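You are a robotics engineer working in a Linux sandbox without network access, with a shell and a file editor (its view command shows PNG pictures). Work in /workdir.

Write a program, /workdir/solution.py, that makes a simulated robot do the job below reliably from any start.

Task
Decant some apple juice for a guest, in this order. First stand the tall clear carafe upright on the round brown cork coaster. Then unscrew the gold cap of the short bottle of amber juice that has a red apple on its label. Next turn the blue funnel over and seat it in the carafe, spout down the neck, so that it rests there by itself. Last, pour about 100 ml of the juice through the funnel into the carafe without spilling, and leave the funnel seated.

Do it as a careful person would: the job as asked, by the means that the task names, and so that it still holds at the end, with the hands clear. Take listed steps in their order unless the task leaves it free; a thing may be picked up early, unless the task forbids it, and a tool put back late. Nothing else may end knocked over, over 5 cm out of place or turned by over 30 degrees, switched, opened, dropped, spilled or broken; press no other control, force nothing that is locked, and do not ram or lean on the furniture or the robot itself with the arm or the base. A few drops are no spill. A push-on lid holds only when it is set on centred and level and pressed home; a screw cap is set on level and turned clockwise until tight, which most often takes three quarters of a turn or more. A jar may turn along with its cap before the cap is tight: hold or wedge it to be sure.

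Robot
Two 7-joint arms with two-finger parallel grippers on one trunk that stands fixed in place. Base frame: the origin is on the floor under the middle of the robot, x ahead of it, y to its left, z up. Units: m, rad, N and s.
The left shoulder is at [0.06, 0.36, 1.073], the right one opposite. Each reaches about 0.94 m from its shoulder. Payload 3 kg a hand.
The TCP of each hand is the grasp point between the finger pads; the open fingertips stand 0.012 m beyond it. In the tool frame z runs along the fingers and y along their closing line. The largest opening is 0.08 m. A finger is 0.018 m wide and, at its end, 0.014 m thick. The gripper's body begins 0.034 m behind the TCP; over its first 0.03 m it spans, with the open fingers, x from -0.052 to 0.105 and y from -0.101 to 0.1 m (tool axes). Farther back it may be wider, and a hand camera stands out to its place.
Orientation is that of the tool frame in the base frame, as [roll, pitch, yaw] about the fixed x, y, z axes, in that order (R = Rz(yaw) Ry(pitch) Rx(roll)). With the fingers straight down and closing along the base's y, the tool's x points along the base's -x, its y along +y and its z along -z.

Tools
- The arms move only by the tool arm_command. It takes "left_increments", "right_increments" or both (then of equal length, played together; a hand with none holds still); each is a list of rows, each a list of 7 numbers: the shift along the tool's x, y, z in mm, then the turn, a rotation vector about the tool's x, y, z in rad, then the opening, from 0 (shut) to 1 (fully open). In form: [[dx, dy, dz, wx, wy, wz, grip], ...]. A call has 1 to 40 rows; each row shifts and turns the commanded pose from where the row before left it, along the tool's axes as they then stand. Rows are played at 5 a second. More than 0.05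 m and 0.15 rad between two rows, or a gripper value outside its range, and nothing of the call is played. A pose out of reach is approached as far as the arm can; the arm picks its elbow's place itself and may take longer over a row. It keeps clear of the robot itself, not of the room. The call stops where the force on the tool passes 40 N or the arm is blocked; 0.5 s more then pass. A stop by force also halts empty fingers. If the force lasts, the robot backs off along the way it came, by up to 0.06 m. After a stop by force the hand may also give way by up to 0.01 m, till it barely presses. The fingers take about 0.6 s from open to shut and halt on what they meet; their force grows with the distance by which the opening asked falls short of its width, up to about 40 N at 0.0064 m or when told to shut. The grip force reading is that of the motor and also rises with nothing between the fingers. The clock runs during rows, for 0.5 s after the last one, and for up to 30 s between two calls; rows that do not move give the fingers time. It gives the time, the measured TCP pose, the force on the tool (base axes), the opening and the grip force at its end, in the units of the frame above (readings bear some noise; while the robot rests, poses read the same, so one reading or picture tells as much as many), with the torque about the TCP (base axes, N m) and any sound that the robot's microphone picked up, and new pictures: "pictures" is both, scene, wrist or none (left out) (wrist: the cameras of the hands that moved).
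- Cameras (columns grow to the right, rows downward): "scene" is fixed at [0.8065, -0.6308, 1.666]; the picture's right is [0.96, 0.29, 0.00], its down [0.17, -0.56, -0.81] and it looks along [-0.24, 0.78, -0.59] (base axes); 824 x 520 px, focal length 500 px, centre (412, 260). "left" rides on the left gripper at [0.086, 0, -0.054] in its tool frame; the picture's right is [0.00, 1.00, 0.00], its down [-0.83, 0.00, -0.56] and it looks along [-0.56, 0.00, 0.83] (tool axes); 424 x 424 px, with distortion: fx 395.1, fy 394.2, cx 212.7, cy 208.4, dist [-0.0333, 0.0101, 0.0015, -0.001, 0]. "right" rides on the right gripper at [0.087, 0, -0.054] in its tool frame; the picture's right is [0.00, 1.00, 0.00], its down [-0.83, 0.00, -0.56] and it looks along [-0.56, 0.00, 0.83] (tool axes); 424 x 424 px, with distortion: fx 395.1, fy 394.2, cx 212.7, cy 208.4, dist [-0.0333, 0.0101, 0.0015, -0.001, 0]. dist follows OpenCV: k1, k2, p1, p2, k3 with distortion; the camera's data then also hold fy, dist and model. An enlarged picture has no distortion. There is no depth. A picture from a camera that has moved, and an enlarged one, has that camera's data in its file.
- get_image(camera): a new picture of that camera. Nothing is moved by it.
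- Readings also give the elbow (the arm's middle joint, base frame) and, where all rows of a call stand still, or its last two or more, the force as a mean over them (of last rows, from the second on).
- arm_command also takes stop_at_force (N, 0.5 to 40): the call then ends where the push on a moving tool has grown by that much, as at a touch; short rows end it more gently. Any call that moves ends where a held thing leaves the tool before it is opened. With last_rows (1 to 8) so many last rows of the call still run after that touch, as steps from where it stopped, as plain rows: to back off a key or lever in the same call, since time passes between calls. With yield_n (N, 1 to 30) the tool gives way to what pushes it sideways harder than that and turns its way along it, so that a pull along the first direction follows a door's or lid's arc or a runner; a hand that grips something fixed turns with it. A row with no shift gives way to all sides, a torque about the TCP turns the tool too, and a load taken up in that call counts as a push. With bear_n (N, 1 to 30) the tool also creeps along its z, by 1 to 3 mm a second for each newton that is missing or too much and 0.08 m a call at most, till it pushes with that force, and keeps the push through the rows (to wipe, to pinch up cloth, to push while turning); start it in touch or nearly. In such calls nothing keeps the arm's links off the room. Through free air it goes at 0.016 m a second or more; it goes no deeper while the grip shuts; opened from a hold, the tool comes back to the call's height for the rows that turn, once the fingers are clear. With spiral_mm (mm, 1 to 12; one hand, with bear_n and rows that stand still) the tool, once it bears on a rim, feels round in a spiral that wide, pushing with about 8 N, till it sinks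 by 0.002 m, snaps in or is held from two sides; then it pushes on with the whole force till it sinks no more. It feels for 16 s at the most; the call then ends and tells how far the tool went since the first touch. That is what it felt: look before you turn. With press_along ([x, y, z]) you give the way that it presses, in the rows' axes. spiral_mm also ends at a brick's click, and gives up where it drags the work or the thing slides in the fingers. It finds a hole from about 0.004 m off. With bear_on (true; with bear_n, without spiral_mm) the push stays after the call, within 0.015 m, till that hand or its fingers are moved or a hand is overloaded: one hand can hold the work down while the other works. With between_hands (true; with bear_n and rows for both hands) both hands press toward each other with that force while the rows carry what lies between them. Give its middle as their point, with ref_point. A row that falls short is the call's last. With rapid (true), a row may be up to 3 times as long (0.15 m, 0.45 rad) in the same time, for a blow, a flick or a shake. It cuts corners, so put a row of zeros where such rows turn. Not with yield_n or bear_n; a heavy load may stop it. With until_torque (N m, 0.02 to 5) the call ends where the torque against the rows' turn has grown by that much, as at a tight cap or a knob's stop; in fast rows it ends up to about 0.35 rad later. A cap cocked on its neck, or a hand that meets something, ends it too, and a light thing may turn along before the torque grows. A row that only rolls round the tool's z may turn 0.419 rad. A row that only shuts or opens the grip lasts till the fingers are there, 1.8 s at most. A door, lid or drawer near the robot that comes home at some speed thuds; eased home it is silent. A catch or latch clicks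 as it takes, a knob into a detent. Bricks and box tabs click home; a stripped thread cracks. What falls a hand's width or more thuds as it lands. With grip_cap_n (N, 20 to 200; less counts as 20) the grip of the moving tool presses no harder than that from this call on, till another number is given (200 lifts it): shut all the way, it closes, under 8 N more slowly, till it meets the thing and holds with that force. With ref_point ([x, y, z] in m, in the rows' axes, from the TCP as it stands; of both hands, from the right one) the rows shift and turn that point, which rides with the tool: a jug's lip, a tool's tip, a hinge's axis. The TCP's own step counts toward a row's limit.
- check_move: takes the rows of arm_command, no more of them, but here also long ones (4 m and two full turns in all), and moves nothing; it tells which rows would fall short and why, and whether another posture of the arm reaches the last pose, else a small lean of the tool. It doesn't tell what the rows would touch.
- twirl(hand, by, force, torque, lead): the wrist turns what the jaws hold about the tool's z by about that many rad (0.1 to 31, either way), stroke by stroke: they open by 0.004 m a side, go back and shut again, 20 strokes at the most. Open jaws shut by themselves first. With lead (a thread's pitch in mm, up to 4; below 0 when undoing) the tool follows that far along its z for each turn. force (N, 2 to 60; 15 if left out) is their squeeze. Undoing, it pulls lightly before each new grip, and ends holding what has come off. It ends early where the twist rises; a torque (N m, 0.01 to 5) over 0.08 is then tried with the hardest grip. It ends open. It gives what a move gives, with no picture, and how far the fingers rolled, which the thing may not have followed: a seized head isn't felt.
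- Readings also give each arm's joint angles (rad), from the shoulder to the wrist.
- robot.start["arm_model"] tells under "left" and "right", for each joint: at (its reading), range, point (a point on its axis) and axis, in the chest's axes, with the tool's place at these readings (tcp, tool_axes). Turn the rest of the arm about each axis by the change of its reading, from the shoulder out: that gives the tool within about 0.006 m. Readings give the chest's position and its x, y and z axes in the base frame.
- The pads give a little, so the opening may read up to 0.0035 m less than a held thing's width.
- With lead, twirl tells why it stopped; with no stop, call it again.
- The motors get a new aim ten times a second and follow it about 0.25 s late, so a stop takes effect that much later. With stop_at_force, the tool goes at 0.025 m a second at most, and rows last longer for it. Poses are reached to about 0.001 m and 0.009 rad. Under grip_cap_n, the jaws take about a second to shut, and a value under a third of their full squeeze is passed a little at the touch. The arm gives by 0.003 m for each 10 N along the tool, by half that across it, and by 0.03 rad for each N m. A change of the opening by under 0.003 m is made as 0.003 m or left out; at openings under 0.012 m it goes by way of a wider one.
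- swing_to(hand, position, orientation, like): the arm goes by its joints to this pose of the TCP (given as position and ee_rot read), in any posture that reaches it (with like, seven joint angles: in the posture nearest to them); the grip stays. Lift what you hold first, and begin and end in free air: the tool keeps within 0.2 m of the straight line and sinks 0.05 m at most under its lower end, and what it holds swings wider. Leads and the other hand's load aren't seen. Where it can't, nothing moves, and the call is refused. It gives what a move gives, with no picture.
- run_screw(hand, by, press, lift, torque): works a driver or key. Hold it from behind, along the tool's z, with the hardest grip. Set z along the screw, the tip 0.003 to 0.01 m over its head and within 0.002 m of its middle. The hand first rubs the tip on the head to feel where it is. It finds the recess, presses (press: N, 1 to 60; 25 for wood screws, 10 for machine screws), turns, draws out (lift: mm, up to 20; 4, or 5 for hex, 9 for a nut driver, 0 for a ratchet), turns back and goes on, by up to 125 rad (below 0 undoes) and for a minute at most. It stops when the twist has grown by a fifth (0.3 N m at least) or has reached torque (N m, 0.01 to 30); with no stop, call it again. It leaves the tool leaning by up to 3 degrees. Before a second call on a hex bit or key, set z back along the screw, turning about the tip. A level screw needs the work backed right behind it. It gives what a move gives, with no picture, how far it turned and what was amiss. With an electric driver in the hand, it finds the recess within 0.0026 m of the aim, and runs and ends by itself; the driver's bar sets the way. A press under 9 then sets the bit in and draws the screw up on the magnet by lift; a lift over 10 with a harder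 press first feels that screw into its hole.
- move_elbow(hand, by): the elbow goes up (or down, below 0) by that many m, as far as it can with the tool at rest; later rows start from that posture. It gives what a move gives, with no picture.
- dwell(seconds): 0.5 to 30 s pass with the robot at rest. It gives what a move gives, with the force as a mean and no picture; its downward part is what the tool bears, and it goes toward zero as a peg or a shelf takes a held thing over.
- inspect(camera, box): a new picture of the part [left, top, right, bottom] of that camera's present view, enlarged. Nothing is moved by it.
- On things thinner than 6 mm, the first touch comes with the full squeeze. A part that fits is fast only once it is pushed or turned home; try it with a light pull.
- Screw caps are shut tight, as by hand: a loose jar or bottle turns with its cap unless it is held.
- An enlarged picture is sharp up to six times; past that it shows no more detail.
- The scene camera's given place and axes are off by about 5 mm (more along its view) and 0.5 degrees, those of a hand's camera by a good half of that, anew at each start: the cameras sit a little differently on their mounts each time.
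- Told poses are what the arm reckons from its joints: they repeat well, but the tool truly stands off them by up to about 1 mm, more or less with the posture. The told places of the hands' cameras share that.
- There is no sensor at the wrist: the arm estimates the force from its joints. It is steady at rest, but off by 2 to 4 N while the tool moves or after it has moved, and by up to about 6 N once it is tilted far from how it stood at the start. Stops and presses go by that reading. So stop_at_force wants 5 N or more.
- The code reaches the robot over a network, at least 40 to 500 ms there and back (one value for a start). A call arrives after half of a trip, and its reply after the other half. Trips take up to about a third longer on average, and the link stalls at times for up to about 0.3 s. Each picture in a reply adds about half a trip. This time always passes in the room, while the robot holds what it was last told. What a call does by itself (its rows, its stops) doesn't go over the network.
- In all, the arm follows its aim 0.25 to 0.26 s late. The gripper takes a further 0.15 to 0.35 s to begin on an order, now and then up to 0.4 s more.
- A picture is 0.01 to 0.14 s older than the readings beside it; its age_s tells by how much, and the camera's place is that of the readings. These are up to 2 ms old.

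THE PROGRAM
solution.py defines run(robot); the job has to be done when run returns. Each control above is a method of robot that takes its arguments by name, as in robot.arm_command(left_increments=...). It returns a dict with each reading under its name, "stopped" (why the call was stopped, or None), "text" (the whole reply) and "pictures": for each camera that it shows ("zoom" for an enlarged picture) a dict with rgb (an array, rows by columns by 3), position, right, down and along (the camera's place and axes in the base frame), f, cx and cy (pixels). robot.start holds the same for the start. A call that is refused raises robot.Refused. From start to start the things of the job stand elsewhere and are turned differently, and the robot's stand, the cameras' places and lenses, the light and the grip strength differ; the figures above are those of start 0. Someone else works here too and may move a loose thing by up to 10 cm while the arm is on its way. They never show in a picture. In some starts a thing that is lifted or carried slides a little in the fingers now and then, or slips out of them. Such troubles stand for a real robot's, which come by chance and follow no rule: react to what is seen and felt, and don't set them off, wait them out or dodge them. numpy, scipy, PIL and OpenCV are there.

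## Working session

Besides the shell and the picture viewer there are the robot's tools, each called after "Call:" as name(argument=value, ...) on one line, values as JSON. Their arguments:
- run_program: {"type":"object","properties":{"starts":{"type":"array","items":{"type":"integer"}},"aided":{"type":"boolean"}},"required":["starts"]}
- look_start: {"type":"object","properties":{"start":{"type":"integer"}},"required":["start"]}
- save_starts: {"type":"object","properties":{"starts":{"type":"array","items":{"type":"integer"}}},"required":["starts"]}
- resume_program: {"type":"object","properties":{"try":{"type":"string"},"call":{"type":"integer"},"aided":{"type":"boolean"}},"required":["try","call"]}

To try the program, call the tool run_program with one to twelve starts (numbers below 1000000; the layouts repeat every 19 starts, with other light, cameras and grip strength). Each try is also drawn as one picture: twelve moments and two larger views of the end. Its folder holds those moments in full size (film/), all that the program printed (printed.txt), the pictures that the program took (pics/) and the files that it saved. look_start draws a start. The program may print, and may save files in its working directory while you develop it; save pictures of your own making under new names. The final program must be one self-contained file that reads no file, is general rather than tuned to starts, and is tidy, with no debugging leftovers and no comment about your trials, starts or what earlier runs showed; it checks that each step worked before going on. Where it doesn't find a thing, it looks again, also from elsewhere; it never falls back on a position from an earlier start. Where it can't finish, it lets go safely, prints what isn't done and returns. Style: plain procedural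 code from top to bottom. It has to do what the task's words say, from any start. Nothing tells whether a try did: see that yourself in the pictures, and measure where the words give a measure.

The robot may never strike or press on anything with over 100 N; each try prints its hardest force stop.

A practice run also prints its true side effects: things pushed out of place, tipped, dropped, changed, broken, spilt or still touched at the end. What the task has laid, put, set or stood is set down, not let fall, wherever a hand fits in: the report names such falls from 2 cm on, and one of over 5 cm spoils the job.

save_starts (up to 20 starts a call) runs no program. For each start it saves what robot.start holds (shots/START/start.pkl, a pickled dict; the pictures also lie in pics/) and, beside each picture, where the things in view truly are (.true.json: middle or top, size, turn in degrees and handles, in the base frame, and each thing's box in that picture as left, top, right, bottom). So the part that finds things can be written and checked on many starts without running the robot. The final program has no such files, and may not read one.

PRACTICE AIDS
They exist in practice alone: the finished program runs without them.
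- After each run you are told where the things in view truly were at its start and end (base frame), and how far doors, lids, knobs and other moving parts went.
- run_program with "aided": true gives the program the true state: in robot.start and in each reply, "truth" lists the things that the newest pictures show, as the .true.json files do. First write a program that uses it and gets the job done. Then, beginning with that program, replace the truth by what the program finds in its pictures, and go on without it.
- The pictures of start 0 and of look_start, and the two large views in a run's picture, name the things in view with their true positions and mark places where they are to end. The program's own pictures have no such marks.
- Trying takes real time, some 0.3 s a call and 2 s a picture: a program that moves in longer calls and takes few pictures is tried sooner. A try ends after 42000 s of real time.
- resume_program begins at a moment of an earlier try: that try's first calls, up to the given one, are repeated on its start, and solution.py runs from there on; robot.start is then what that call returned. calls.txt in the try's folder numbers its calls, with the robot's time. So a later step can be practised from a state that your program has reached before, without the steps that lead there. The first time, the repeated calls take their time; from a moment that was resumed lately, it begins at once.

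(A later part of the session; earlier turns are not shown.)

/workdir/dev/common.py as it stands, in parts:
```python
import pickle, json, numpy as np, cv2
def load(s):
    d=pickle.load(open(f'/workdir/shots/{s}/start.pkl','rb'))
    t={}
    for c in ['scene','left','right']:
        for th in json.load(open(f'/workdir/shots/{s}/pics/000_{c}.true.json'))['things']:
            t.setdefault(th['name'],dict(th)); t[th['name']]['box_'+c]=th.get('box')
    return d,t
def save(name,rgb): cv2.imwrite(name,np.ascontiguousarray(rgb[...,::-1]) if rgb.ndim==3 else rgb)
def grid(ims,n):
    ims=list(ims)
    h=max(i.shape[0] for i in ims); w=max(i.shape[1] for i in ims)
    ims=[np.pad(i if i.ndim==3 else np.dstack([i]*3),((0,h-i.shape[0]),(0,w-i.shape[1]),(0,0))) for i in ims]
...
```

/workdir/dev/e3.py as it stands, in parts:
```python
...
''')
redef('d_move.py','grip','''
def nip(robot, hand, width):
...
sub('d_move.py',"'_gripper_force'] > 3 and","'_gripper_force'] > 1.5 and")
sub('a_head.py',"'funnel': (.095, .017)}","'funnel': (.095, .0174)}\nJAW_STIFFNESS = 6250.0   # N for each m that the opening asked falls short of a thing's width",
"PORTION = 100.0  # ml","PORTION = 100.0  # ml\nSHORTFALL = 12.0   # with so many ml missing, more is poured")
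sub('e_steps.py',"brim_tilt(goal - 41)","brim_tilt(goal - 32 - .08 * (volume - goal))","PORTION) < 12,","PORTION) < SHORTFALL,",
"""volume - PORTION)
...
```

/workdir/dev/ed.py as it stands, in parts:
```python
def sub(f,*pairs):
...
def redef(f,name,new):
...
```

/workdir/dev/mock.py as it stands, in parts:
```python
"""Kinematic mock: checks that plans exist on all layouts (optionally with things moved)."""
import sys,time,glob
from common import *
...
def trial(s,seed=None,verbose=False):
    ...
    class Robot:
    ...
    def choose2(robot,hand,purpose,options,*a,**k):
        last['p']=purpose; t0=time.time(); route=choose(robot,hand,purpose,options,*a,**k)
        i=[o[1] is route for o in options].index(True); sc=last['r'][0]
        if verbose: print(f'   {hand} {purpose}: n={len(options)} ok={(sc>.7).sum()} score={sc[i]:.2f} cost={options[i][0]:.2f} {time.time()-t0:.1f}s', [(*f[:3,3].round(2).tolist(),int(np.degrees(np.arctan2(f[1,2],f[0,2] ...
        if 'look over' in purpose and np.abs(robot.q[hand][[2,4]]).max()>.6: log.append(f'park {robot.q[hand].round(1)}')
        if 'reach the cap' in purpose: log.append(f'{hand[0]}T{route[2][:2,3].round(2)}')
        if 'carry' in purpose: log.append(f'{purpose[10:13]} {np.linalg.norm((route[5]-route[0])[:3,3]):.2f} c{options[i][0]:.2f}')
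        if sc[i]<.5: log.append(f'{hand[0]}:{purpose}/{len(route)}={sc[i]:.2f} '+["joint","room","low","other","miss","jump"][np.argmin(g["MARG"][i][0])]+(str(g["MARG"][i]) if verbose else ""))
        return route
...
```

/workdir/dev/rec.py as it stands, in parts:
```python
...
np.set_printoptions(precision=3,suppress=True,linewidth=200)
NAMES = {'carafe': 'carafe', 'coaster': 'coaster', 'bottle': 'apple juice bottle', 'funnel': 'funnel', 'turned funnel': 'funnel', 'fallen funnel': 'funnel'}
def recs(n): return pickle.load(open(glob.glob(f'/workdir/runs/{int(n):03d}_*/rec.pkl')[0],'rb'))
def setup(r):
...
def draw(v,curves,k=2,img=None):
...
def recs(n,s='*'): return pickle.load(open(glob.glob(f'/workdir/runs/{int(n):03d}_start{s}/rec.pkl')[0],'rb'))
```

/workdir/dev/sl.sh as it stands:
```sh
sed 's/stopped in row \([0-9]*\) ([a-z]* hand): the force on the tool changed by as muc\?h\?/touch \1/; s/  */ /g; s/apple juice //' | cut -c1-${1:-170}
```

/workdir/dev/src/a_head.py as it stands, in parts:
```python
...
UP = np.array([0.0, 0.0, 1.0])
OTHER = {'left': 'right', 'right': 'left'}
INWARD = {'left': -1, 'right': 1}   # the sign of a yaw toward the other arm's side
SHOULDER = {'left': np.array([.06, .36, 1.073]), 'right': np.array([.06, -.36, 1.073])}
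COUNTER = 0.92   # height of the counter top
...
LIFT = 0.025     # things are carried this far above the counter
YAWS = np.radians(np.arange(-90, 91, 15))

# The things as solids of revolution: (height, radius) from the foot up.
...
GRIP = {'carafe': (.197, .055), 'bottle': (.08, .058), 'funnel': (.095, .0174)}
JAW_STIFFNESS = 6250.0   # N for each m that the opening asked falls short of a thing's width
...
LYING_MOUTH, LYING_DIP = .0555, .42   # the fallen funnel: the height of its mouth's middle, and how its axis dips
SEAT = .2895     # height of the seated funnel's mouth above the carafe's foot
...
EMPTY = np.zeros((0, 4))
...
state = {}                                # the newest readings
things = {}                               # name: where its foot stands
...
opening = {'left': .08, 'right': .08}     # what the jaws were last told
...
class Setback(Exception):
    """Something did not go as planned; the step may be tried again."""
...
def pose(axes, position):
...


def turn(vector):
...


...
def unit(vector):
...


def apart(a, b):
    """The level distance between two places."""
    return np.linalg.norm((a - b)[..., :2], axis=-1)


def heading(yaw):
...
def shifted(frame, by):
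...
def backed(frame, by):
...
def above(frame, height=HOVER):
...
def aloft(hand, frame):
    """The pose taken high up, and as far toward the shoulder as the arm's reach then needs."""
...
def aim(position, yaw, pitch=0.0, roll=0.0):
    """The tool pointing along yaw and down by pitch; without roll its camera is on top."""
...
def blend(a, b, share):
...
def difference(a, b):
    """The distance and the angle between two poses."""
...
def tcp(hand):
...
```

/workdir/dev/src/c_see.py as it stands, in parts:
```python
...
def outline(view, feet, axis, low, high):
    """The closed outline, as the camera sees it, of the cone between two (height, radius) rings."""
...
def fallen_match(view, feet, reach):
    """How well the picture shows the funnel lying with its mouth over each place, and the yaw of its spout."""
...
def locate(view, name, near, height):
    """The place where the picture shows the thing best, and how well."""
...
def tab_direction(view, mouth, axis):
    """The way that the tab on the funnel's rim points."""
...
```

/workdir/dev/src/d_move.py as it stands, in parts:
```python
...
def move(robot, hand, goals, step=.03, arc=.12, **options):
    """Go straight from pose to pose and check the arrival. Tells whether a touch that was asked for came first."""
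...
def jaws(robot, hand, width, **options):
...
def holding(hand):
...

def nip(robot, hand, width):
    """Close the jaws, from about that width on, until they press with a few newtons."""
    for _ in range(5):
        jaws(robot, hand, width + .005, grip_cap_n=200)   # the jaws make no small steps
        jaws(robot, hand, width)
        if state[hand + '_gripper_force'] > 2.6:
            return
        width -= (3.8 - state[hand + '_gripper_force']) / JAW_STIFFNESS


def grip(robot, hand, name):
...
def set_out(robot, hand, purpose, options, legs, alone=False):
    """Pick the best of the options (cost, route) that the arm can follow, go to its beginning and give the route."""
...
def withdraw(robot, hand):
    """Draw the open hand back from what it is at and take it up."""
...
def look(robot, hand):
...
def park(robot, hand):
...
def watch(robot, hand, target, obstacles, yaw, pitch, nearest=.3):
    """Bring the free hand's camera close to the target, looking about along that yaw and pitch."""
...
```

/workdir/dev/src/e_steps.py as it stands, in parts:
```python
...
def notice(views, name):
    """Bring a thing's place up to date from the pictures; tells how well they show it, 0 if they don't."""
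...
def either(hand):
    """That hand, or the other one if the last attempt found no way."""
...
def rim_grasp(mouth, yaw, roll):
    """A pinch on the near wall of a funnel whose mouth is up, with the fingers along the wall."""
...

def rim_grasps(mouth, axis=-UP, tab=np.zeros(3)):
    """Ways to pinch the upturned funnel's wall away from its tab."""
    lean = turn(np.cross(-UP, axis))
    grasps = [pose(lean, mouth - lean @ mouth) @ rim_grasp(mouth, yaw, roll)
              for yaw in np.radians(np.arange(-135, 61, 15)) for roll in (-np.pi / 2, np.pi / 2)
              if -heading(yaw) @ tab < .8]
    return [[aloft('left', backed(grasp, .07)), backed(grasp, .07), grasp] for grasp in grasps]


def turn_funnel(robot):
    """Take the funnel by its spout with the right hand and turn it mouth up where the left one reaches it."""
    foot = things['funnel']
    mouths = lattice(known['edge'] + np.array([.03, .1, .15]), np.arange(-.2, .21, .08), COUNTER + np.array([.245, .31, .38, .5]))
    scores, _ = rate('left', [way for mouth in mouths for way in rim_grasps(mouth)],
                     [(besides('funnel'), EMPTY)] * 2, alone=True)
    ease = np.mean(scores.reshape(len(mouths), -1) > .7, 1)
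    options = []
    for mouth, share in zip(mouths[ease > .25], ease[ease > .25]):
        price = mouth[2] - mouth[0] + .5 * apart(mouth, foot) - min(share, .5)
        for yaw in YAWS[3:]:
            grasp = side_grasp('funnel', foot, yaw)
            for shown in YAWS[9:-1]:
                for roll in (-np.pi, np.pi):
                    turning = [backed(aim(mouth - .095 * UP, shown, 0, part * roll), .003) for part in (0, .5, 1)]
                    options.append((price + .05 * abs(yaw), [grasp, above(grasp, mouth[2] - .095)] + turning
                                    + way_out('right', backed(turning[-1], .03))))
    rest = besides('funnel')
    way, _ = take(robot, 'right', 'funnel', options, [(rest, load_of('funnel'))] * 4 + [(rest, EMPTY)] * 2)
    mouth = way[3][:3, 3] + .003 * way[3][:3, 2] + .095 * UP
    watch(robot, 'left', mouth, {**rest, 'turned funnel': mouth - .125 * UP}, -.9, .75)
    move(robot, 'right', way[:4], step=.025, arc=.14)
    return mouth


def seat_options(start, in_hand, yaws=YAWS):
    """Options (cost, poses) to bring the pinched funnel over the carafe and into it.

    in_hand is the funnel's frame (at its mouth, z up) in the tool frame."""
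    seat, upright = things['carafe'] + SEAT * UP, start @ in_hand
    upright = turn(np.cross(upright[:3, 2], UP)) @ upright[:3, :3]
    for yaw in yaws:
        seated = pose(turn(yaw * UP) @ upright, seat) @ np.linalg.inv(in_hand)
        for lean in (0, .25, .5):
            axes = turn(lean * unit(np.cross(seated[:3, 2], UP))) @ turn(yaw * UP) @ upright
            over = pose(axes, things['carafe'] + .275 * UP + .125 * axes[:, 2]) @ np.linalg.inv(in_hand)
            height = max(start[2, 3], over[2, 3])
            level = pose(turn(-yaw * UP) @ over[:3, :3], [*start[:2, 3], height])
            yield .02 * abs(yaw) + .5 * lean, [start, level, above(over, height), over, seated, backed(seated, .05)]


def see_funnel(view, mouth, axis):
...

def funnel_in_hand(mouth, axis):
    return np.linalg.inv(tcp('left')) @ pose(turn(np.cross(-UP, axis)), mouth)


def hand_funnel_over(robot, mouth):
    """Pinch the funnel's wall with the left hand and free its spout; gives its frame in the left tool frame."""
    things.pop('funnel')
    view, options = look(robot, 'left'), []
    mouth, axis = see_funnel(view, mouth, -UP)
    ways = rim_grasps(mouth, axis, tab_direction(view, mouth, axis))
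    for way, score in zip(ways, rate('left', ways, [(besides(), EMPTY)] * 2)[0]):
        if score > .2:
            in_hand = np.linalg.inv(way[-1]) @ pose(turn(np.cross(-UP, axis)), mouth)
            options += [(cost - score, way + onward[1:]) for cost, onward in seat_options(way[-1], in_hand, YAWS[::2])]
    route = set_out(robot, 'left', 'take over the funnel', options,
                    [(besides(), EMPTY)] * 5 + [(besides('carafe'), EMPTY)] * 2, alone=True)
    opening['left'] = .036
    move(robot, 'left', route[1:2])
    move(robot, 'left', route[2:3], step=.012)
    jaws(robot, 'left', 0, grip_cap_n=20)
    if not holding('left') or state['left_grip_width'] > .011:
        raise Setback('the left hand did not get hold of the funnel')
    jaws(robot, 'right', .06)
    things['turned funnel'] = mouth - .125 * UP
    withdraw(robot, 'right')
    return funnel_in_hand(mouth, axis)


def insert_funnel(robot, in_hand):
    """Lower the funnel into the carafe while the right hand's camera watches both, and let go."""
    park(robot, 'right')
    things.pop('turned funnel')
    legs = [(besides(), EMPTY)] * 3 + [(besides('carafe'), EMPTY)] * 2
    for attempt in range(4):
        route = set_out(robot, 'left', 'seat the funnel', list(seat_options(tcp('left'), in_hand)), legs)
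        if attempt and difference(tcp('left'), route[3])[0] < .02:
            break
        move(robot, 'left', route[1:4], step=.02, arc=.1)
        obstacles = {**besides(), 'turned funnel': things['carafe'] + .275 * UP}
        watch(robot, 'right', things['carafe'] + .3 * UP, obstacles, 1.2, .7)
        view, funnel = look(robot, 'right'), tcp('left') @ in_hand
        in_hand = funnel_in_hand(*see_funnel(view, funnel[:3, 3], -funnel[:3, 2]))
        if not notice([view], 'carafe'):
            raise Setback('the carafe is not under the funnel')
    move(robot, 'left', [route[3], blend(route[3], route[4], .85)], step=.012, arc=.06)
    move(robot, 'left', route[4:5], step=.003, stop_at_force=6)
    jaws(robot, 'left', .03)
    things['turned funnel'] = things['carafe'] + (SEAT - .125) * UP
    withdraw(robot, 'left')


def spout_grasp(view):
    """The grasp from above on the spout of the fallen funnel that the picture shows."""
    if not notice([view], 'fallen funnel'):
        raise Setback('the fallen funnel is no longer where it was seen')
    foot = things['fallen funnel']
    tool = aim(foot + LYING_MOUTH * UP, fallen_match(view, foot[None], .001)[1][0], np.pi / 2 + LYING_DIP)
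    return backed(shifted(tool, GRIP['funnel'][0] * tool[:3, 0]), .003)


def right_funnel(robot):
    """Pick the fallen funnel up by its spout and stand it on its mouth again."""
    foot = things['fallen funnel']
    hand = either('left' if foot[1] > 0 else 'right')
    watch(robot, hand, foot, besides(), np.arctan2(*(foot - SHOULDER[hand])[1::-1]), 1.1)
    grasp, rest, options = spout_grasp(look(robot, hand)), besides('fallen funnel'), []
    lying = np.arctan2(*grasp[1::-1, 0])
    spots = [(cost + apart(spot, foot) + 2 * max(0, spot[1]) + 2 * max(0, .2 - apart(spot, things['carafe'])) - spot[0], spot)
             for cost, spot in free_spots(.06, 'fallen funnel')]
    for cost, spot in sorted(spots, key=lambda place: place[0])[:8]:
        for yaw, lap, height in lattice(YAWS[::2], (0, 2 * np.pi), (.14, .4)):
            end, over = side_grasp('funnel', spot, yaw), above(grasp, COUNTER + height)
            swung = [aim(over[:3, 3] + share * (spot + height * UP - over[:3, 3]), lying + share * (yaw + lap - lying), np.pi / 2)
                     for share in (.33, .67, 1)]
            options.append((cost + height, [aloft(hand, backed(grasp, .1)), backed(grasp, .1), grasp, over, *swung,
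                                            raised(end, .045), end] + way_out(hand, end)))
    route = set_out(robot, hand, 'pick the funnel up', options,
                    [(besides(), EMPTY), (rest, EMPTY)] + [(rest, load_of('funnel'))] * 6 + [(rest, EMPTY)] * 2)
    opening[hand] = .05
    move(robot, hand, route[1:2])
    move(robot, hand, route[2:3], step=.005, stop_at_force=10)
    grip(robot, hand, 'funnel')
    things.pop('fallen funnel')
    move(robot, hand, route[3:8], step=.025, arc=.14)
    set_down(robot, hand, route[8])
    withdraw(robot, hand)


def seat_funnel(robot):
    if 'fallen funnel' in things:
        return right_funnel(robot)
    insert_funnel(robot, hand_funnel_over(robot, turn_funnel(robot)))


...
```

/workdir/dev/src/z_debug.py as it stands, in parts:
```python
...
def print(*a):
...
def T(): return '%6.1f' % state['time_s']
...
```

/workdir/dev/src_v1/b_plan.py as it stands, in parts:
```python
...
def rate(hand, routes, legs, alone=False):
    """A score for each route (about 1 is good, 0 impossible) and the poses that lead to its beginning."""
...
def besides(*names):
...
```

Call:
run_program(starts=[19,20,21,23,24,26,27,29,31,32,35,37], aided=true)

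```text
start 19: the program ran to its end; ended at 373 s after 154 calls; force stops 0; side effects: none; picture: runs/027_start19/film.png
truly, at the start (base frame, m): carafe middle [0.645, -0.03, 1.045], turned -90.0 degrees; coaster middle [0.729, 0.086, 0.923], turned -177.0 degrees; apple juice bottle middle [0.795, 0.304, 1.016], turned -71.0 degrees; funnel middle [0.765, -0.16, 0.982], turned -90.0 degrees
truly, at the end (base frame, m): carafe middle [0.726, 0.086, 1.051], turned -90.0 degrees; coaster middle [0.729, 0.086, 0.923], turned -177.0 degrees; apple juice bottle middle [0.795, 0.304, 1.016], turned -71.0 degrees; funnel middle [0.625, 0.076, 0.944], turned -165.0 degrees; apple juice bottle cap middle [0.795, 0.304, 1.106], turned -71.0 degrees; measuring teaspoon middle [0.899, 0.235, 0.923], turned -81.0 degrees; bar spoon middle [0.94, -0.011, 0.932], turned -95.0 degrees
 121.0 Setback: stopped in row 5 (right hand): the held thing left the tool; the commanded pose is now the measured one
 189.8 Setback: stopped in row 9 (right hand): the held thing left the tool; the commanded pose is now the measured one
DROP left 0.6 [ 0.686 -0.002  1.308]
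 289.3 Setback: emulated drop
 315.4 Setback: the left arm finds no clear way to pick the funnel up
 343.4 Setback: the right arm finds no clear way to pick the funnel up
 372.8 Setback: the left arm finds no clear way to pick the funnel up

start 20: the program ran to its end; ended at 275 s after 117 calls; force stops 0; side effects: none; picture: runs/027_start20/film.png
truly, at the start (base frame, m): carafe middle [0.595, -0.08, 1.045], turned -90.0 degrees; coaster middle [0.749, 0.059, 0.923], turned 170.0 degrees; apple juice bottle middle [0.622, 0.033, 1.016], turned 59.0 degrees; funnel middle [0.715, -0.21, 0.982], turned -90.0 degrees
truly, at the end (base frame, m): carafe middle [0.754, 0.054, 1.051], turned -47.0 degrees; coaster middle [0.749, 0.059, 0.923], turned 171.0 degrees; apple juice bottle middle [0.622, 0.033, 1.016], turned 59.0 degrees; funnel middle [0.894, -0.104, 0.945], turned 99.0 degrees; apple juice bottle cap middle [0.622, 0.033, 1.106], turned 59.0 degrees; bar spoon middle [0.89, -0.061, 0.932], turned -95.0 degrees; measuring teaspoon middle [0.849, 0.185, 0.923], turned -81.0 degrees; ice tongs middle [0.858, -0.465, 0.931], turned -87.0 degrees; cocktail strainer middle [0.994, -0.339, 0.927], turned -83.0 degrees; measuring tablespoon middle [0.932, 0.176, 0.925], turned -86.0 degrees; double shot measure middle [1.15, -0.05, 0.958], turned -90.0 degrees
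DROP right 0.85 [ 0.626 -0.201  1.07 ]
 119.2 Setback: emulated drop
 149.8 Setback: the right arm finds no clear way to pick the funnel up
 181.2 Setback: the left arm finds no clear way to pick the funnel up
 212.0 Setback: the right arm finds no clear way to pick the funnel up
 244.1 Setback: the left arm finds no clear way to pick the funnel up
 274.8 Setback: the right arm finds no clear way to pick the funnel up

start 21: the program ran to its end; ended at 281 s after 124 calls; force stops 0; side effects: none; picture: runs/027_start21/film.png
truly, at the start (base frame, m): carafe middle [0.645, -0.13, 1.045], turned -90.0 degrees; coaster middle [0.815, -0.045, 0.923], turned 128.0 degrees; apple juice bottle middle [0.84, 0.252, 1.016], turned 165.0 degrees; funnel middle [0.765, -0.26, 0.982], turned -90.0 degrees
truly, at the end (base frame, m): carafe middle [0.816, -0.045, 1.051], turned -90.0 degrees; coaster middle [0.815, -0.045, 0.923], turned 128.0 degrees; apple juice bottle middle [0.84, 0.252, 1.016], turned 165.0 degrees; funnel middle [0.796, 0.202, 0.945], turned 63.0 degrees; apple juice bottle cap middle [0.84, 0.252, 1.106], turned 165.0 degrees; measuring teaspoon middle [0.899, 0.135, 0.923], turned -81.0 degrees; measuring jug middle [0.97, 0.323, 0.974], turned -78.0 degrees; measuring tablespoon middle [0.982, 0.126, 0.925], turned -86.0 degrees; single shot measure middle [1.085, 0.125, 0.933], turned -100.0 degrees
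DROP left 0.91 [ 0.731 -0.023  1.293]
 144.0 Setback: emulated drop
 166.2 Setback: the left arm finds no clear way to pick the funnel up
 194.8 Setback: the right arm finds no clear way to pick the funnel up
 223.5 Setback: the left arm finds no clear way to pick the funnel up
 252.1 Setback: the right arm finds no clear way to pick the funnel up
 280.8 Setback: the left arm finds no clear way to pick the funnel up

start 23: the program ran to its end; ended at 263 s after 121 calls; force stops 0; side effects: none; picture: runs/027_start23/film.png
truly, at the start (base frame, m): carafe middle [0.545, -0.13, 1.045], turned -90.0 degrees; coaster middle [0.677, 0.039, 0.923], turned 136.0 degrees; apple juice bottle middle [0.697, 0.367, 1.016], turned -153.0 degrees; funnel middle [0.665, -0.26, 0.982], turned -90.0 degrees; apple juice bottle cap middle [0.697, 0.367, 1.106], turned -153.0 degrees
truly, at the end (base frame, m): carafe middle [0.675, 0.04, 1.051], turned -70.0 degrees; coaster middle [0.677, 0.039, 0.923], turned 136.0 degrees; apple juice bottle middle [0.697, 0.367, 1.016], turned -153.0 degrees; funnel middle [0.667, 0.034, 1.153], turned -143.0 degrees
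DROP right 0.47 [ 0.583 -0.203  1.07 ]
 128.2 Setback: emulated drop

start 24: the program ran to its end; ended at 334 s after 145 calls; force stops 0; side effects: none; picture: runs/027_start24/film.png
truly, at the start (base frame, m): carafe middle [0.545, -0.08, 1.045], turned -90.0 degrees; coaster middle [0.591, 0.049, 0.923], turned 177.0 degrees; apple juice bottle middle [0.692, 0.146, 1.016], turned 169.0 degrees; funnel middle [0.665, -0.21, 0.982], turned -90.0 degrees; apple juice bottle cap middle [0.692, 0.146, 1.106], turned 169.0 degrees
truly, at the end (base frame, m): carafe middle [0.587, 0.047, 1.051], turned -94.0 degrees; coaster middle [0.591, 0.049, 0.923], turned 177.0 degrees; apple juice bottle middle [0.692, 0.146, 1.016], turned 169.0 degrees; funnel middle [0.577, 0.046, 1.153], turned -167.0 degrees
DROP left 0.13 [ 0.549 -0.155  1.308]
 148.4 Setback: emulated drop

start 26: the program ran to its end; ended at 471 s after 151 calls; force stops 0; side effects: funnel on the floor; picture: runs/027_start26/film.png
truly, at the start (base frame, m): carafe middle [0.595, -0.03, 1.045], turned -90.0 degrees; coaster middle [0.734, 0.095, 0.923], turned -53.0 degrees; apple juice bottle middle [0.579, 0.377, 1.016], turned 30.0 degrees; funnel middle [0.715, -0.16, 0.982], turned -90.0 degrees
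truly, at the end (base frame, m): carafe middle [0.731, 0.091, 1.051], turned -90.0 degrees; coaster middle [0.734, 0.095, 0.923], turned -53.0 degrees; apple juice bottle middle [0.579, 0.377, 1.016], turned 30.0 degrees; funnel middle [0.296, 0.39, 0.025], turned 82.0 degrees; apple juice bottle cap middle [0.579, 0.377, 1.106], turned 30.0 degrees
DROP left 0.13 [ 0.633 -0.061  1.308]
 149.0 Setback: emulated drop
 211.4 Setback: not found: funnel
 281.5 Setback: not found: funnel
 346.2 Setback: not found: funnel
 408.0 Setback: not found: funnel
 470.4 Setback: not found: funnel

start 27: the program ran to its end; ended at 279 s after 132 calls; force stops 0; side effects: none; picture: runs/027_start27/film.png
truly, at the start (base frame, m): carafe middle [0.595, -0.13, 1.045], turned -90.0 degrees; coaster middle [0.775, -0.09, 0.923], turned -47.0 degrees; apple juice bottle middle [0.701, 0.133, 1.016], turned -2.0 degrees; funnel middle [0.715, -0.26, 0.982], turned -90.0 degrees; apple juice bottle cap middle [0.701, 0.133, 1.106], turned -2.0 degrees
truly, at the end (base frame, m): carafe middle [0.771, -0.106, 1.051], turned -90.0 degrees; coaster middle [0.775, -0.09, 0.923], turned -47.0 degrees; apple juice bottle middle [0.701, 0.133, 1.016], turned -2.0 degrees; funnel middle [0.609, -0.006, 0.944], turned -160.0 degrees; apple juice bottle cap middle [0.701, 0.133, 1.106], turned -2.0 degrees; measuring teaspoon middle [0.849, 0.135, 0.923], turned -81.0 degrees; measuring tablespoon middle [0.932, 0.126, 0.925], turned -86.0 degrees; bar spoon middle [0.89, -0.111, 0.932], turned -95.0 degrees
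DROP left 0.53 [ 0.67  -0.121  1.292]
 147.6 Setback: emulated drop
 170.8 Setback: the left arm finds no clear way to pick the funnel up
 198.9 Setback: the right arm finds no clear way to pick the funnel up
 226.1 Setback: the left arm finds no clear way to pick the funnel up
 252.7 Setback: the right arm finds no clear way to pick the funnel up
 279.1 Setback: the left arm finds no clear way to pick the funnel up

start 29: the program ran to its end; ended at 362 s after 154 calls; force stops 0; side effects: none; picture: runs/027_start29/film.png
truly, at the start (base frame, m): carafe middle [0.595, -0.03, 1.045], turned -90.0 degrees; coaster middle [0.627, 0.294, 0.923], turned -45.0 degrees; apple juice bottle middle [0.687, 0.493, 1.016], turned -102.0 degrees; funnel middle [0.715, -0.16, 0.982], turned -90.0 degrees
truly, at the end (base frame, m): carafe middle [0.627, 0.295, 1.051], turned -51.0 degrees; coaster middle [0.627, 0.294, 0.923], turned -45.0 degrees; apple juice bottle middle [0.687, 0.493, 1.016], turned -102.0 degrees; funnel middle [0.618, 0.299, 1.153], turned 149.0 degrees
DROP left 0.09 [ 0.66  -0.055  1.307]
 147.6 Setback: emulated drop
 172.6 Setback: the left arm finds no clear way to pick the funnel up

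start 31: the program ran to its end; ended at 242 s after 115 calls; force stops 0; side effects: none; picture: runs/027_start31/film.png
truly, at the start (base frame, m): carafe middle [0.595, -0.08, 1.045], turned -90.0 degrees; coaster middle [0.787, -0.008, 0.923], turned -79.0 degrees; apple juice bottle middle [0.559, 0.045, 1.016], turned -106.0 degrees; funnel middle [0.715, -0.21, 0.982], turned -90.0 degrees; apple juice bottle cap middle [0.559, 0.045, 1.106], turned -106.0 degrees
truly, at the end (base frame, m): carafe middle [0.785, -0.01, 1.051], turned -130.0 degrees; coaster middle [0.787, -0.008, 0.923], turned -79.0 degrees; apple juice bottle middle [0.559, 0.045, 1.016], turned -106.0 degrees; funnel middle [0.78, -0.021, 1.154], turned -111.0 degrees
DROP right 0.36 [ 0.629 -0.203  1.07 ]
 111.8 Setback: emulated drop

start 32: the program ran to its end; ended at 252 s after 113 calls; force stops 0; side effects: none; picture: runs/027_start32/film.png
truly, at the start (base frame, m): carafe middle [0.545, -0.13, 1.045], turned -90.0 degrees; coaster middle [0.712, -0.089, 0.923], turned 49.0 degrees; apple juice bottle middle [0.683, 0.194, 1.016], turned -146.0 degrees; funnel middle [0.665, -0.26, 0.982], turned -90.0 degrees; apple juice bottle cap middle [0.683, 0.194, 1.106], turned -146.0 degrees
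truly, at the end (base frame, m): carafe middle [0.71, -0.089, 1.051], turned -90.0 degrees; coaster middle [0.712, -0.089, 0.923], turned 49.0 degrees; apple juice bottle middle [0.683, 0.194, 1.016], turned -146.0 degrees; funnel middle [0.71, -0.081, 1.153], turned 93.0 degrees
DROP right 0.06 [ 0.581 -0.203  1.135]
 121.3 Setback: emulated drop

start 35: the program ran to its end; ended at 246 s after 110 calls; force stops 0; side effects: none; picture: runs/027_start35/film.png
truly, at the start (base frame, m): carafe middle [0.645, -0.08, 1.045], turned -90.0 degrees; coaster middle [0.735, 0.086, 0.923], turned -121.0 degrees; apple juice bottle middle [0.684, 0.283, 1.016], turned -134.0 degrees; funnel middle [0.765, -0.21, 0.982], turned -90.0 degrees; apple juice bottle cap middle [0.684, 0.283, 1.106], turned -134.0 degrees
truly, at the end (base frame, m): carafe middle [0.736, 0.084, 1.051], turned -90.0 degrees; coaster middle [0.735, 0.086, 0.923], turned -121.0 degrees; apple juice bottle middle [0.684, 0.283, 1.016], turned -134.0 degrees; funnel middle [0.742, 0.089, 1.153], turned 53.0 degrees; apple juice bottle cap middle [0.684, 0.283, 1.106], turned -134.0 degrees
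DROP right 0.38 [ 0.677 -0.123  1.07 ]
 124.4 Setback: emulated drop

start 37: the program ran to its end; ended at 294 s after 117 calls; force stops 0; side effects: none; picture: runs/027_start37/film.png
truly, at the start (base frame, m): carafe middle [0.545, -0.03, 1.045], turned -90.0 degrees; coaster middle [0.701, 0.015, 0.923], turned -23.0 degrees; apple juice bottle middle [0.604, 0.353, 1.016], turned -103.0 degrees; funnel middle [0.665, -0.16, 0.982], turned -90.0 degrees; apple juice bottle cap middle [0.604, 0.353, 1.106], turned -103.0 degrees
truly, at the end (base frame, m): carafe middle [0.699, 0.016, 1.051], turned -90.0 degrees; coaster middle [0.701, 0.015, 0.923], turned -23.0 degrees; apple juice bottle middle [0.604, 0.353, 1.016], turned -103.0 degrees; funnel middle [0.885, -0.15, 0.945], turned -55.0 degrees; ice tongs middle [0.808, -0.415, 0.931], turned -87.0 degrees; bar spoon middle [0.84, -0.011, 0.932], turned -95.0 degrees; cocktail strainer middle [0.944, -0.289, 0.927], turned -82.0 degrees; shaker lid middle [1.135, -0.315, 1.07], turned -90.0 degrees; cocktail shaker middle [1.135, -0.315, 0.988], turned -90.0 degrees; double shot measure middle [1.1, 0.0, 0.958], turned -90.0 degrees; apple juice bottle cap middle [0.604, 0.353, 1.106], turned -103.0 degrees
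DROP right 0.85 [ 0.581 -0.122  1.07 ]
 130.5 Setback: emulated drop
 163.5 Setback: the right arm finds no clear way to pick the funnel up
 195.7 Setback: the left arm finds no clear way to pick the funnel up
 228.2 Setback: the right arm finds no clear way to pick the funnel up
 260.8 Setback: the left arm finds no clear way to pick the funnel up
 293.4 Setback: the right arm finds no clear way to pick the funnel up
```

```bash
cd /workdir/dev; cat > t27.py <<'E'
from rec import *
tiles=[]
for s in (19,20,21,27,37,23,24,29,31,32,35):
    R=recs(27,s); idx=[i for i,r in enumerate(R) if r['asked']==['fallen funnel']]
    if not idx: print(s,'stood'); continue
    r=R[idx[0]]; v=setup(r); f,sc=locate(v,'fallen funnel',things['fallen funnel'],COUNTER); y=fallen_match(v,f[None],.001)[1][0]
    ax=np.cos(LYING_DIP)*heading(y)-np.sin(LYING_DIP)*UP; m=f+LYING_MOUTH*UP
    print(s,f,'yaw %.0f'%np.degrees(y),'%.2f'%sc,r['truth']['funnel']['tilt'],{k:x[:2].round(2).tolist() for k,x in things.items() if k in('carafe','bottle')})
    t=cv2.resize(draw(v,[outline(v,m[None],ax,(.002,.0585),(.075,.007)),outline(v,m[None],ax,(.075,.0075),(.126,.005))]),(424,424))[::-1,::-1].copy(); cv2.putText(t,str(s),(5,30),0,1,(255,0,0),2); tiles.append(t)
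while len(tiles)%4: tiles.append(tiles[0]*0)
cv2.imwrite('o.png',np.vstack([np.hstack(tiles[i:i+4]) for i in range(0,len(tiles),4)])[...,::-1])
E
python3 t27.py; grep -h "grip .* funnel" ../runs/027*/log.txt | awk '{printf "%s %.4f %s | ", $5,$6,$7}'; grep -E -A3 "left the tool.*to go" ../runs/027_start19/log.txt | bash sl.sh; grep "truth funnel" ../runs/027_start19/log.txt
```

```text
19 [0.626 0.02  0.92 ] yaw 84 0.59 112 {'bottle': [0.79, 0.3], 'carafe': [0.72, 0.09]}
20 [ 0.839 -0.099  0.92 ] yaw 344 0.51 113 {'bottle': [0.62, 0.03], 'carafe': [0.75, 0.05]}
21 [0.755 0.239 0.92 ] yaw 312 0.61 113 {'bottle': [0.84, 0.25], 'carafe': [0.82, -0.05]}
27 [0.577 0.039 0.92 ] yaw 308 0.47 113 {'bottle': [0.7, 0.13], 'carafe': [0.77, -0.11]}
37 [ 0.849 -0.193  0.92 ] yaw 56 0.63 113 {'bottle': [0.61, 0.35], 'carafe': [0.7, 0.01]}
23 stood
24 [ 0.658 -0.097  0.92 ] yaw 188 0.64 113 {'bottle': [0.69, 0.15], 'carafe': [0.58, 0.04]}
29 [0.739 0.017 0.92 ] yaw 252 0.65 113 {'bottle': [0.68, 0.49], 'carafe': [0.62, 0.3]}
31 stood
32 stood
35 stood
0.0172 0.0166 3.4 | 0.0172 0.0168 2.8 | 0.0165 0.0174 37.0 | 0.0172 0.0165 4.2 | 0.0171 0.0172 11.4 | 0.0175 0.0169 3.0 | 0.0175 0.0171 4.8 | 0.0173 0.0168 3.6 | 0.0173 0.0165 4.0 | 0.0175 0.0170 3.1 | 0.017 0.0168 3.2 | 0.017 0.0166 5.0 | 0.0172 0.0168 3.7 | 0.0174 0.0164 3.3 | 0.0174 0.0170 3.5 | 0.0173 0.0168 3.0 | 0.0175 0.0169 3.2 | 0.0173 0.0165 3.8 | 0.0173 0.0167 3.3 | 0.0172 0.0168 2.9 | 0.0172 0.0174 10.2 | 0.0173 0.0166 3.5 |  121.0 >> right stopped in row 5 (right hand): the held thing left the tool; the comma [] to go [-53.1 -31.9 -0.4] at [ 0.728 -0.171 1.07 ] F [3.8, 1.4, 1.8] w 0.0163
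Setback: stopped in row 5 (right hand): the held thing left the tool; the commanded pose is now the measured one
 122.4 plan left draw back [(0.45, 0.03, 1.42, -51), (0.45, 0.03, 1.42, -51)] [ 0.5 0.2 0.2 1.4 0.1 1.2 -0.2]
 129.3 plan right draw back [(0.68, -0.23, 1.42, 50), (0.68, -0.23, 1.42, 50)] [ 0.2 0.3 -0.1 2.1 2.2 1. 0.6]
--
 189.8 >> right stopped in row 9 (right hand): the held thing left the tool; the comma [] to go [ 0.6 -0.5 0.4] at [ 0.673 -0.122 1.07 ] F [4.0, 0.1, 4.7] w 0.0163
Setback: stopped in row 9 (right hand): the held thing left the tool; the commanded pose is now the measured one
 191.2 plan left draw back [(0.43, 0.09, 1.42, -52), (0.43, 0.09, 1.42, -52)] [ 0.5 0.3 0.1 1. 0. 1.6 -0.3]
 197.2 plan right draw back [(0.62, -0.17, 1.42, 44), (0.62, -0.17, 1.42, 44)] [0.2 0.2 0. 2.2 2.5 0.9 0.3]
 140.4    truth funnel [0.765, -0.16, 0.982] -> [0.76, -0.159, 0.982] tilt 0
 207.9    truth funnel [0.76, -0.159, 0.982] -> [0.679, -0.131, 0.982] tilt 0
 259.4    truth funnel [0.679, -0.131, 0.982] -> [0.666, -0.126, 1.102] tilt 179
 300.5    truth funnel [0.666, -0.126, 1.102] -> [0.625, 0.076, 0.944] tilt 112
```

View /workdir/dev/o.png

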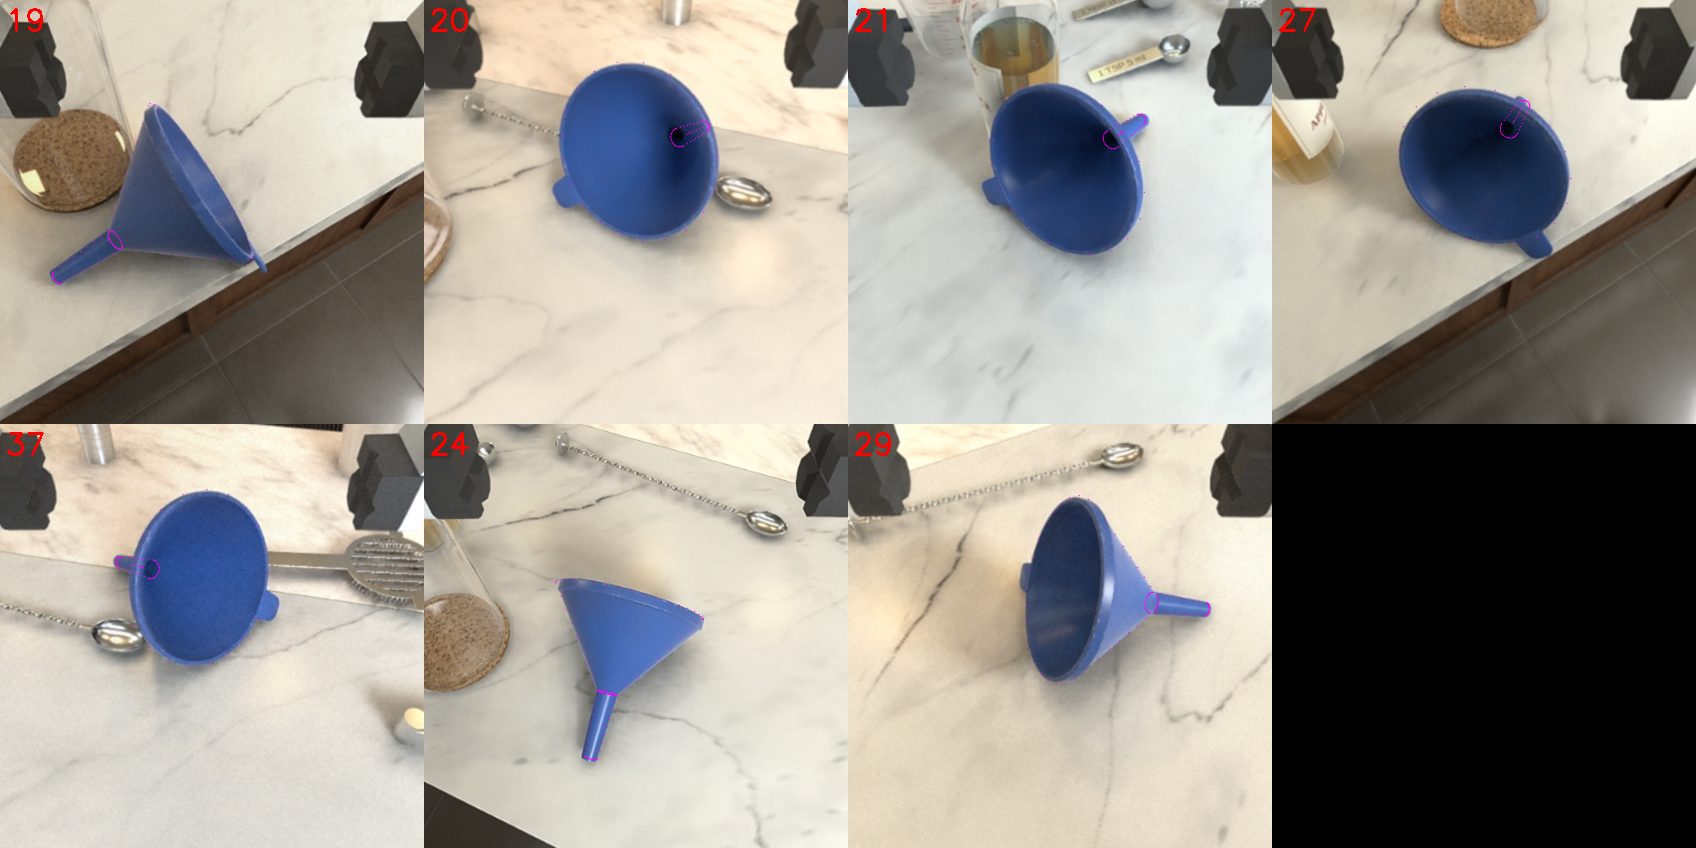

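```bash
cd /workdir/dev; cp -r src src_v2; cat > e4.py <<'E'
from ed import *
sub('a_head.py',"def apart(a, b):",'''def align(a, b):
    """The least turn that takes one direction to another."""
    return turn(np.arctan2(np.linalg.norm(np.cross(a, b)), a @ b) * unit(np.cross(a, b)))


def apart(a, b):''')
redef('d_move.py','nip','''
def nip(robot, hand, width):
    """Find the opening near that width at which the jaws press with a few newtons."""
    for _ in range(8):
        jaws(robot, hand, width + .005, grip_cap_n=200)   # the jaws make no small steps
        jaws(robot, hand, width)
        if 2.6 < state[hand + '_gripper_force'] < 6:
            return
        width -= max(-1, 3.8 - state[hand + '_gripper_force']) / JAW_STIFFNESS
''')
redef('e_steps.py','rim_grasps','''
def rim_grasps(hand, mouth, axis, yaws):
    """Ways to pinch the funnel's wall; axis points toward the spout."""
    lean = align(-UP, axis)
    grasps = [pose(lean, mouth - lean @ mouth) @ rim_grasp(mouth, yaw, roll)
              for yaw in yaws for roll in (-np.pi / 2, np.pi / 2)]
    return [[aloft(hand, backed(grasp, .07)), backed(grasp, .07), grasp] for grasp in grasps]
''')
sub('e_steps.py',"rim_grasps(mouth)]","rim_grasps('left', mouth, -UP, YAWS - np.pi / 4)]",
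"upright = turn(np.cross(upright[:3, 2], UP)) @","upright = align(upright[:3, 2], UP) @",
"""[start, level, above(over, height), over, seated, backed(seated, .05)]""","""[start, above(start, height - .06), level, above(over, height), over,
                                               seated, backed(seated, .05)]""",
"def seat_options(start, in_hand, yaws=YAWS):","def seat_options(start, in_hand, yaws):")
redef('e_steps.py','funnel_in_hand','''
def funnel_in(tool, mouth, axis):
    return np.linalg.inv(tool) @ pose(align(-UP, axis), mouth)


def pinch_funnel(robot, hand, view, mouth, axis):
    """Pinch the wall of the funnel in the picture, away from its tab, so that it can be seated from there.

    Gives its frame in the tool frame."""
    tab, rest, options = align(axis, -UP) @ tab_direction(view, mouth, axis), besides('fallen funnel'), []
    ways = rim_grasps(hand, mouth, axis, CIRCLE[heading(CIRCLE) @ tab > -.8])
    for way, score in zip(ways, rate(hand, ways, [(rest, EMPTY)] * 2)[0]):
        if score > .2:
            options += [(cost - score, way + onward[1:])
                        for cost, onward in seat_options(way[-1], funnel_in(way[-1], mouth, axis), CIRCLE[::2])]
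    route = set_out(robot, hand, 'pinch the funnel', options,
                    [(rest, EMPTY)] * 6 + [(besides('fallen funnel', 'carafe'), EMPTY)] * 2, alone=True)
    opening[hand] = .036
    move(robot, hand, route[1:2])
    move(robot, hand, route[2:3], step=.012)
    jaws(robot, hand, 0, grip_cap_n=20)
    if not holding(hand) or state[hand + '_grip_width'] > .011:
        raise Setback(f'the {hand} hand did not get hold of the funnel')
    return funnel_in(tcp(hand), mouth, axis)
''')
redef('e_steps.py','hand_funnel_over','''
def hand_funnel_over(robot, mouth):
    """Pass the turned funnel from the right hand to the left; gives its frame in the left tool frame."""
    things.pop('funnel')
    view = look(robot, 'left')
    mouth, axis = see_funnel(view, mouth, -UP)
    in_hand = pinch_funnel(robot, 'left', view, mouth, axis)
    jaws(robot, 'right', .06)
    things['turned funnel'] = mouth - .125 * UP
    park(robot, 'right')
    things.pop('turned funnel')
    return in_hand
''')
redef('e_steps.py','insert_funnel','''
def insert_funnel(robot, hand, in_hand):
    """Lower the pinched funnel into the carafe while the other hand's camera watches both, and let go."""
    watcher = OTHER[hand]
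    for attempt in range(4):
        route = set_out(robot, hand, 'seat the funnel', list(seat_options(tcp(hand), in_hand, CIRCLE)),
                        [(besides(), EMPTY)] * 4 + [(besides('carafe'), EMPTY)] * 2)
        over, seated = route[4:6]
        if attempt and difference(tcp(hand), over)[0] < .02:
            break
        move(robot, hand, route[1:5], step=.02, arc=.1)
        obstacles = {**besides(), 'turned funnel': things['carafe'] + .275 * UP}
        watch(robot, watcher, things['carafe'] + .3 * UP, obstacles, 1.2 * INWARD[watcher], .7)
        view, funnel = look(robot, watcher), tcp(hand) @ in_hand
        in_hand = funnel_in(tcp(hand), *see_funnel(view, funnel[:3, 3], -funnel[:3, 2]))
        if not notice([view], 'carafe'):
            raise Setback('the carafe is not under the funnel')
    move(robot, hand, [over, blend(over, seated, .85)], step=.012, arc=.06)
    move(robot, hand, [seated], step=.003, stop_at_force=6)
    jaws(robot, hand, .03)
    things['turned funnel'] = things['carafe'] + (SEAT - .125) * UP
    withdraw(robot, hand)
''')
redef('e_steps.py','spout_grasp','')
sub('e_steps.py','''def right_funnel(robot):
    """Pick the fallen funnel up by its spout and stand it on its mouth again."""
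    foot = things['fallen funnel']
    hand = either('left' if foot[1] > 0 else 'right')
    watch(robot, hand, foot, besides(), np.arctan2(*(foot - SHOULDER[hand])[1::-1]), 1.1)
    grasp, rest, options = spout_grasp(look(robot, hand)), besides('fallen funnel'), []
    lying = np.arctan2(*grasp[1::-1, 0])
''','''def right_funnel(robot, hand, lying):
    """Pick the funnel that lies along this yaw up by its spout and stand it on its mouth again."""
    foot, rest, options = things['fallen funnel'], besides('fallen funnel'), []
    grasp = aim(foot + LYING_MOUTH * UP, lying, np.pi / 2 + LYING_DIP)
    grasp = backed(shifted(grasp, GRIP['funnel'][0] * grasp[:3, 0]), .003)
''')
redef('e_steps.py','seat_funnel','''
def recover_funnel(robot):
    """Take the fallen funnel by its wall and seat it; if its mouth cannot be reached, stand it up first."""
    foot = things['fallen funnel']
    hand = either('left' if foot[1] > 0 else 'right')
    watch(robot, hand, foot, besides(), np.arctan2(*(foot - SHOULDER[hand])[1::-1]), 1.1)
    view = look(robot, hand)
    if not notice([view], 'fallen funnel'):
        raise Setback('the fallen funnel is no longer where it was seen')
    foot = things['fallen funnel']
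    lying = fallen_match(view, foot[None], .001)[1][0]
    park(robot, hand)
    try:
        in_hand = pinch_funnel(robot, hand, view, foot + LYING_MOUTH * UP, aim(foot, lying, LYING_DIP)[:3, 2])
    except NoWay:
        return right_funnel(robot, hand, lying)
    things.pop('fallen funnel')
    insert_funnel(robot, hand, in_hand)


def seat_funnel(robot):
    if 'fallen funnel' in things:
        return recover_funnel(robot)
    insert_funnel(robot, 'left', hand_funnel_over(robot, turn_funnel(robot)))
''')
sub('a_head.py',"YAWS = np.radians(np.arange(-90, 91, 15))","YAWS = np.radians(np.arange(-90, 91, 15))\nCIRCLE = np.radians(np.arange(-180, 180, 15))")
s=open('mock.py').read()
s=s.replace("    t0=time.time()\n    try: g['run']","""    if FALLEN:
        rng=np.random.default_rng(s); res=[]
        for k in range(4):
            T['carafe']=T['coaster']+.006*UP
            while True:
                f=np.array([edge+rng.uniform(.04,.33),T['carafe'][1]+rng.uniform(-.3,.15),.92]); y=rng.uniform(0,2*np.pi); pts=[(f+.015*g['heading'](y),.045),(f+.11*g['heading'](y),.005)]
                if all(g['apart'](p,T[n])>r+q for p,r in pts for n,q in(('carafe',.05),('bottle',.03))) and pts[1][0][0]>edge: break
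            g['fallen_match']=lambda *a:(0,[y]); side=rng.choice([-1,1]); g['tab_direction']=lambda v,m,a:g['unit'](side*np.cross(a,UP)-.6*np.cross(a,np.cross(UP,a))); o=''
            for h in('left','right'):
                for how in 'RS':
                    r=Robot(); r.q={h:np.array(d[h+'_joint angles']) for h in ('left','right')}; state.update(d); things.clear(); things.update({n:T[n] for n in('carafe','coaster','bottle')}); things['fallen funnel']=f; g['known']['edge']=edge
                    for hh in('right','left'): g['park'](r,hh)
                    try:
                        if how=='R':
                            ih=g['pinch_funnel'](r,h,None,f+.0555*UP,g['aim'](f,y,.42)[:3,2]); things.pop('fallen funnel'); how='!'; g['insert_funnel'](r,h,ih); how='R'
                        else: g['right_funnel'](r,h,y)
                        o+=how
                    except g['Setback']: o+='!' if how=='!' else '-'
            res.append(f'{f[0]:.2f},{f[1]:.2f},{np.degrees(y):.0f} {o}')
        return print(s,' | '.join(res),flush=True)
    t0=time.time()
    try: g['run']""").replace("import sys,time,glob","import sys,time,glob,os\nFALLEN=os.environ.get('FALLEN')")
open('mock.py','w').write(s)
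E
python3 e4.py; FALLEN=1 bash mall.sh
```

```text
0 0.81,-0.09,15 ---- | 0.86,0.20,218 ---- | 0.84,0.03,337 ---- | 0.63,0.17,12 ----
1 0.72,0.19,52 R--- | 0.67,-0.05,298 ---S | 0.80,-0.10,163 ---- | 0.69,-0.15,94 --R-
2 0.70,-0.21,293 --RS | 0.79,-0.28,156 ---S | 0.82,-0.15,228 ---S | 0.82,-0.17,67 ----
3 0.60,-0.06,288 --RS | 0.66,-0.16,350 ---- | 0.66,-0.02,321 --R- | 0.78,0.00,33 ----
4 0.80,-0.03,351 ---- | 0.70,-0.09,289 ---S | 0.75,0.18,133 ---- | 0.79,-0.18,219 ---S
5 0.61,-0.23,138 --RS | 0.54,-0.23,360 --RS | 0.71,-0.15,157 --R- | 0.79,0.13,141 ----
6 0.78,-0.08,133 --R- | 0.72,0.07,44 R--- | 0.64,0.15,3 R--- | 0.81,-0.18,67 ----
7 0.64,-0.07,314 --RS | 0.66,-0.08,92 R-R- | 0.86,-0.11,58 R--- | 0.71,0.21,227 R---
8 0.67,0.05,115 R-R- | 0.83,-0.21,158 ---- | 0.68,-0.34,172 --RS | 0.65,-0.31,70 --R-
9 0.83,-0.21,217 ---S | 0.78,0.07,310 ---- | 0.84,-0.33,157 ---S | 0.59,-0.34,299 --RS
10 0.85,0.09,298 --R- | 0.72,0.06,248 ---S | 0.82,0.19,344 ---- | 0.81,0.41,52 ----
11 0.58,-0.12,334 --RS | 0.65,-0.12,284 --RS | 0.77,0.05,294 ---- | 0.86,-0.09,199 ---S
12 0.65,0.12,68 -S-- | 0.68,-0.20,241 --RS | 0.58,-0.06,38 R--- | 0.70,-0.10,169 --R-
13 0.78,-0.00,292 ---- | 0.53,0.02,355 --R- | 0.61,-0.02,30 R-!- | 0.76,-0.21,186 ---S
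14 0.82,-0.17,253 ---S | 0.78,-0.12,206 ---- | 0.79,-0.31,233 --RS | 0.76,0.10,108 ----
15 0.64,-0.08,53 R--- | 0.73,-0.13,351 ---- | 0.90,-0.33,320 ---- | 0.69,-0.10,340 ----
16 0.79,-0.02,34 ---- | 0.81,-0.20,315 --R- | 0.87,-0.19,289 --R- | 0.83,-0.14,249 ---S
17 0.87,-0.05,201 ---S | 0.69,0.05,154 -SRS | 0.91,0.25,13 ---- | 0.80,-0.12,64 R---
18 0.56,-0.14,265 --RS | 0.78,0.14,9 ---- | 0.71,-0.23,225 --RS | 0.53,0.13,47 R-!-
```

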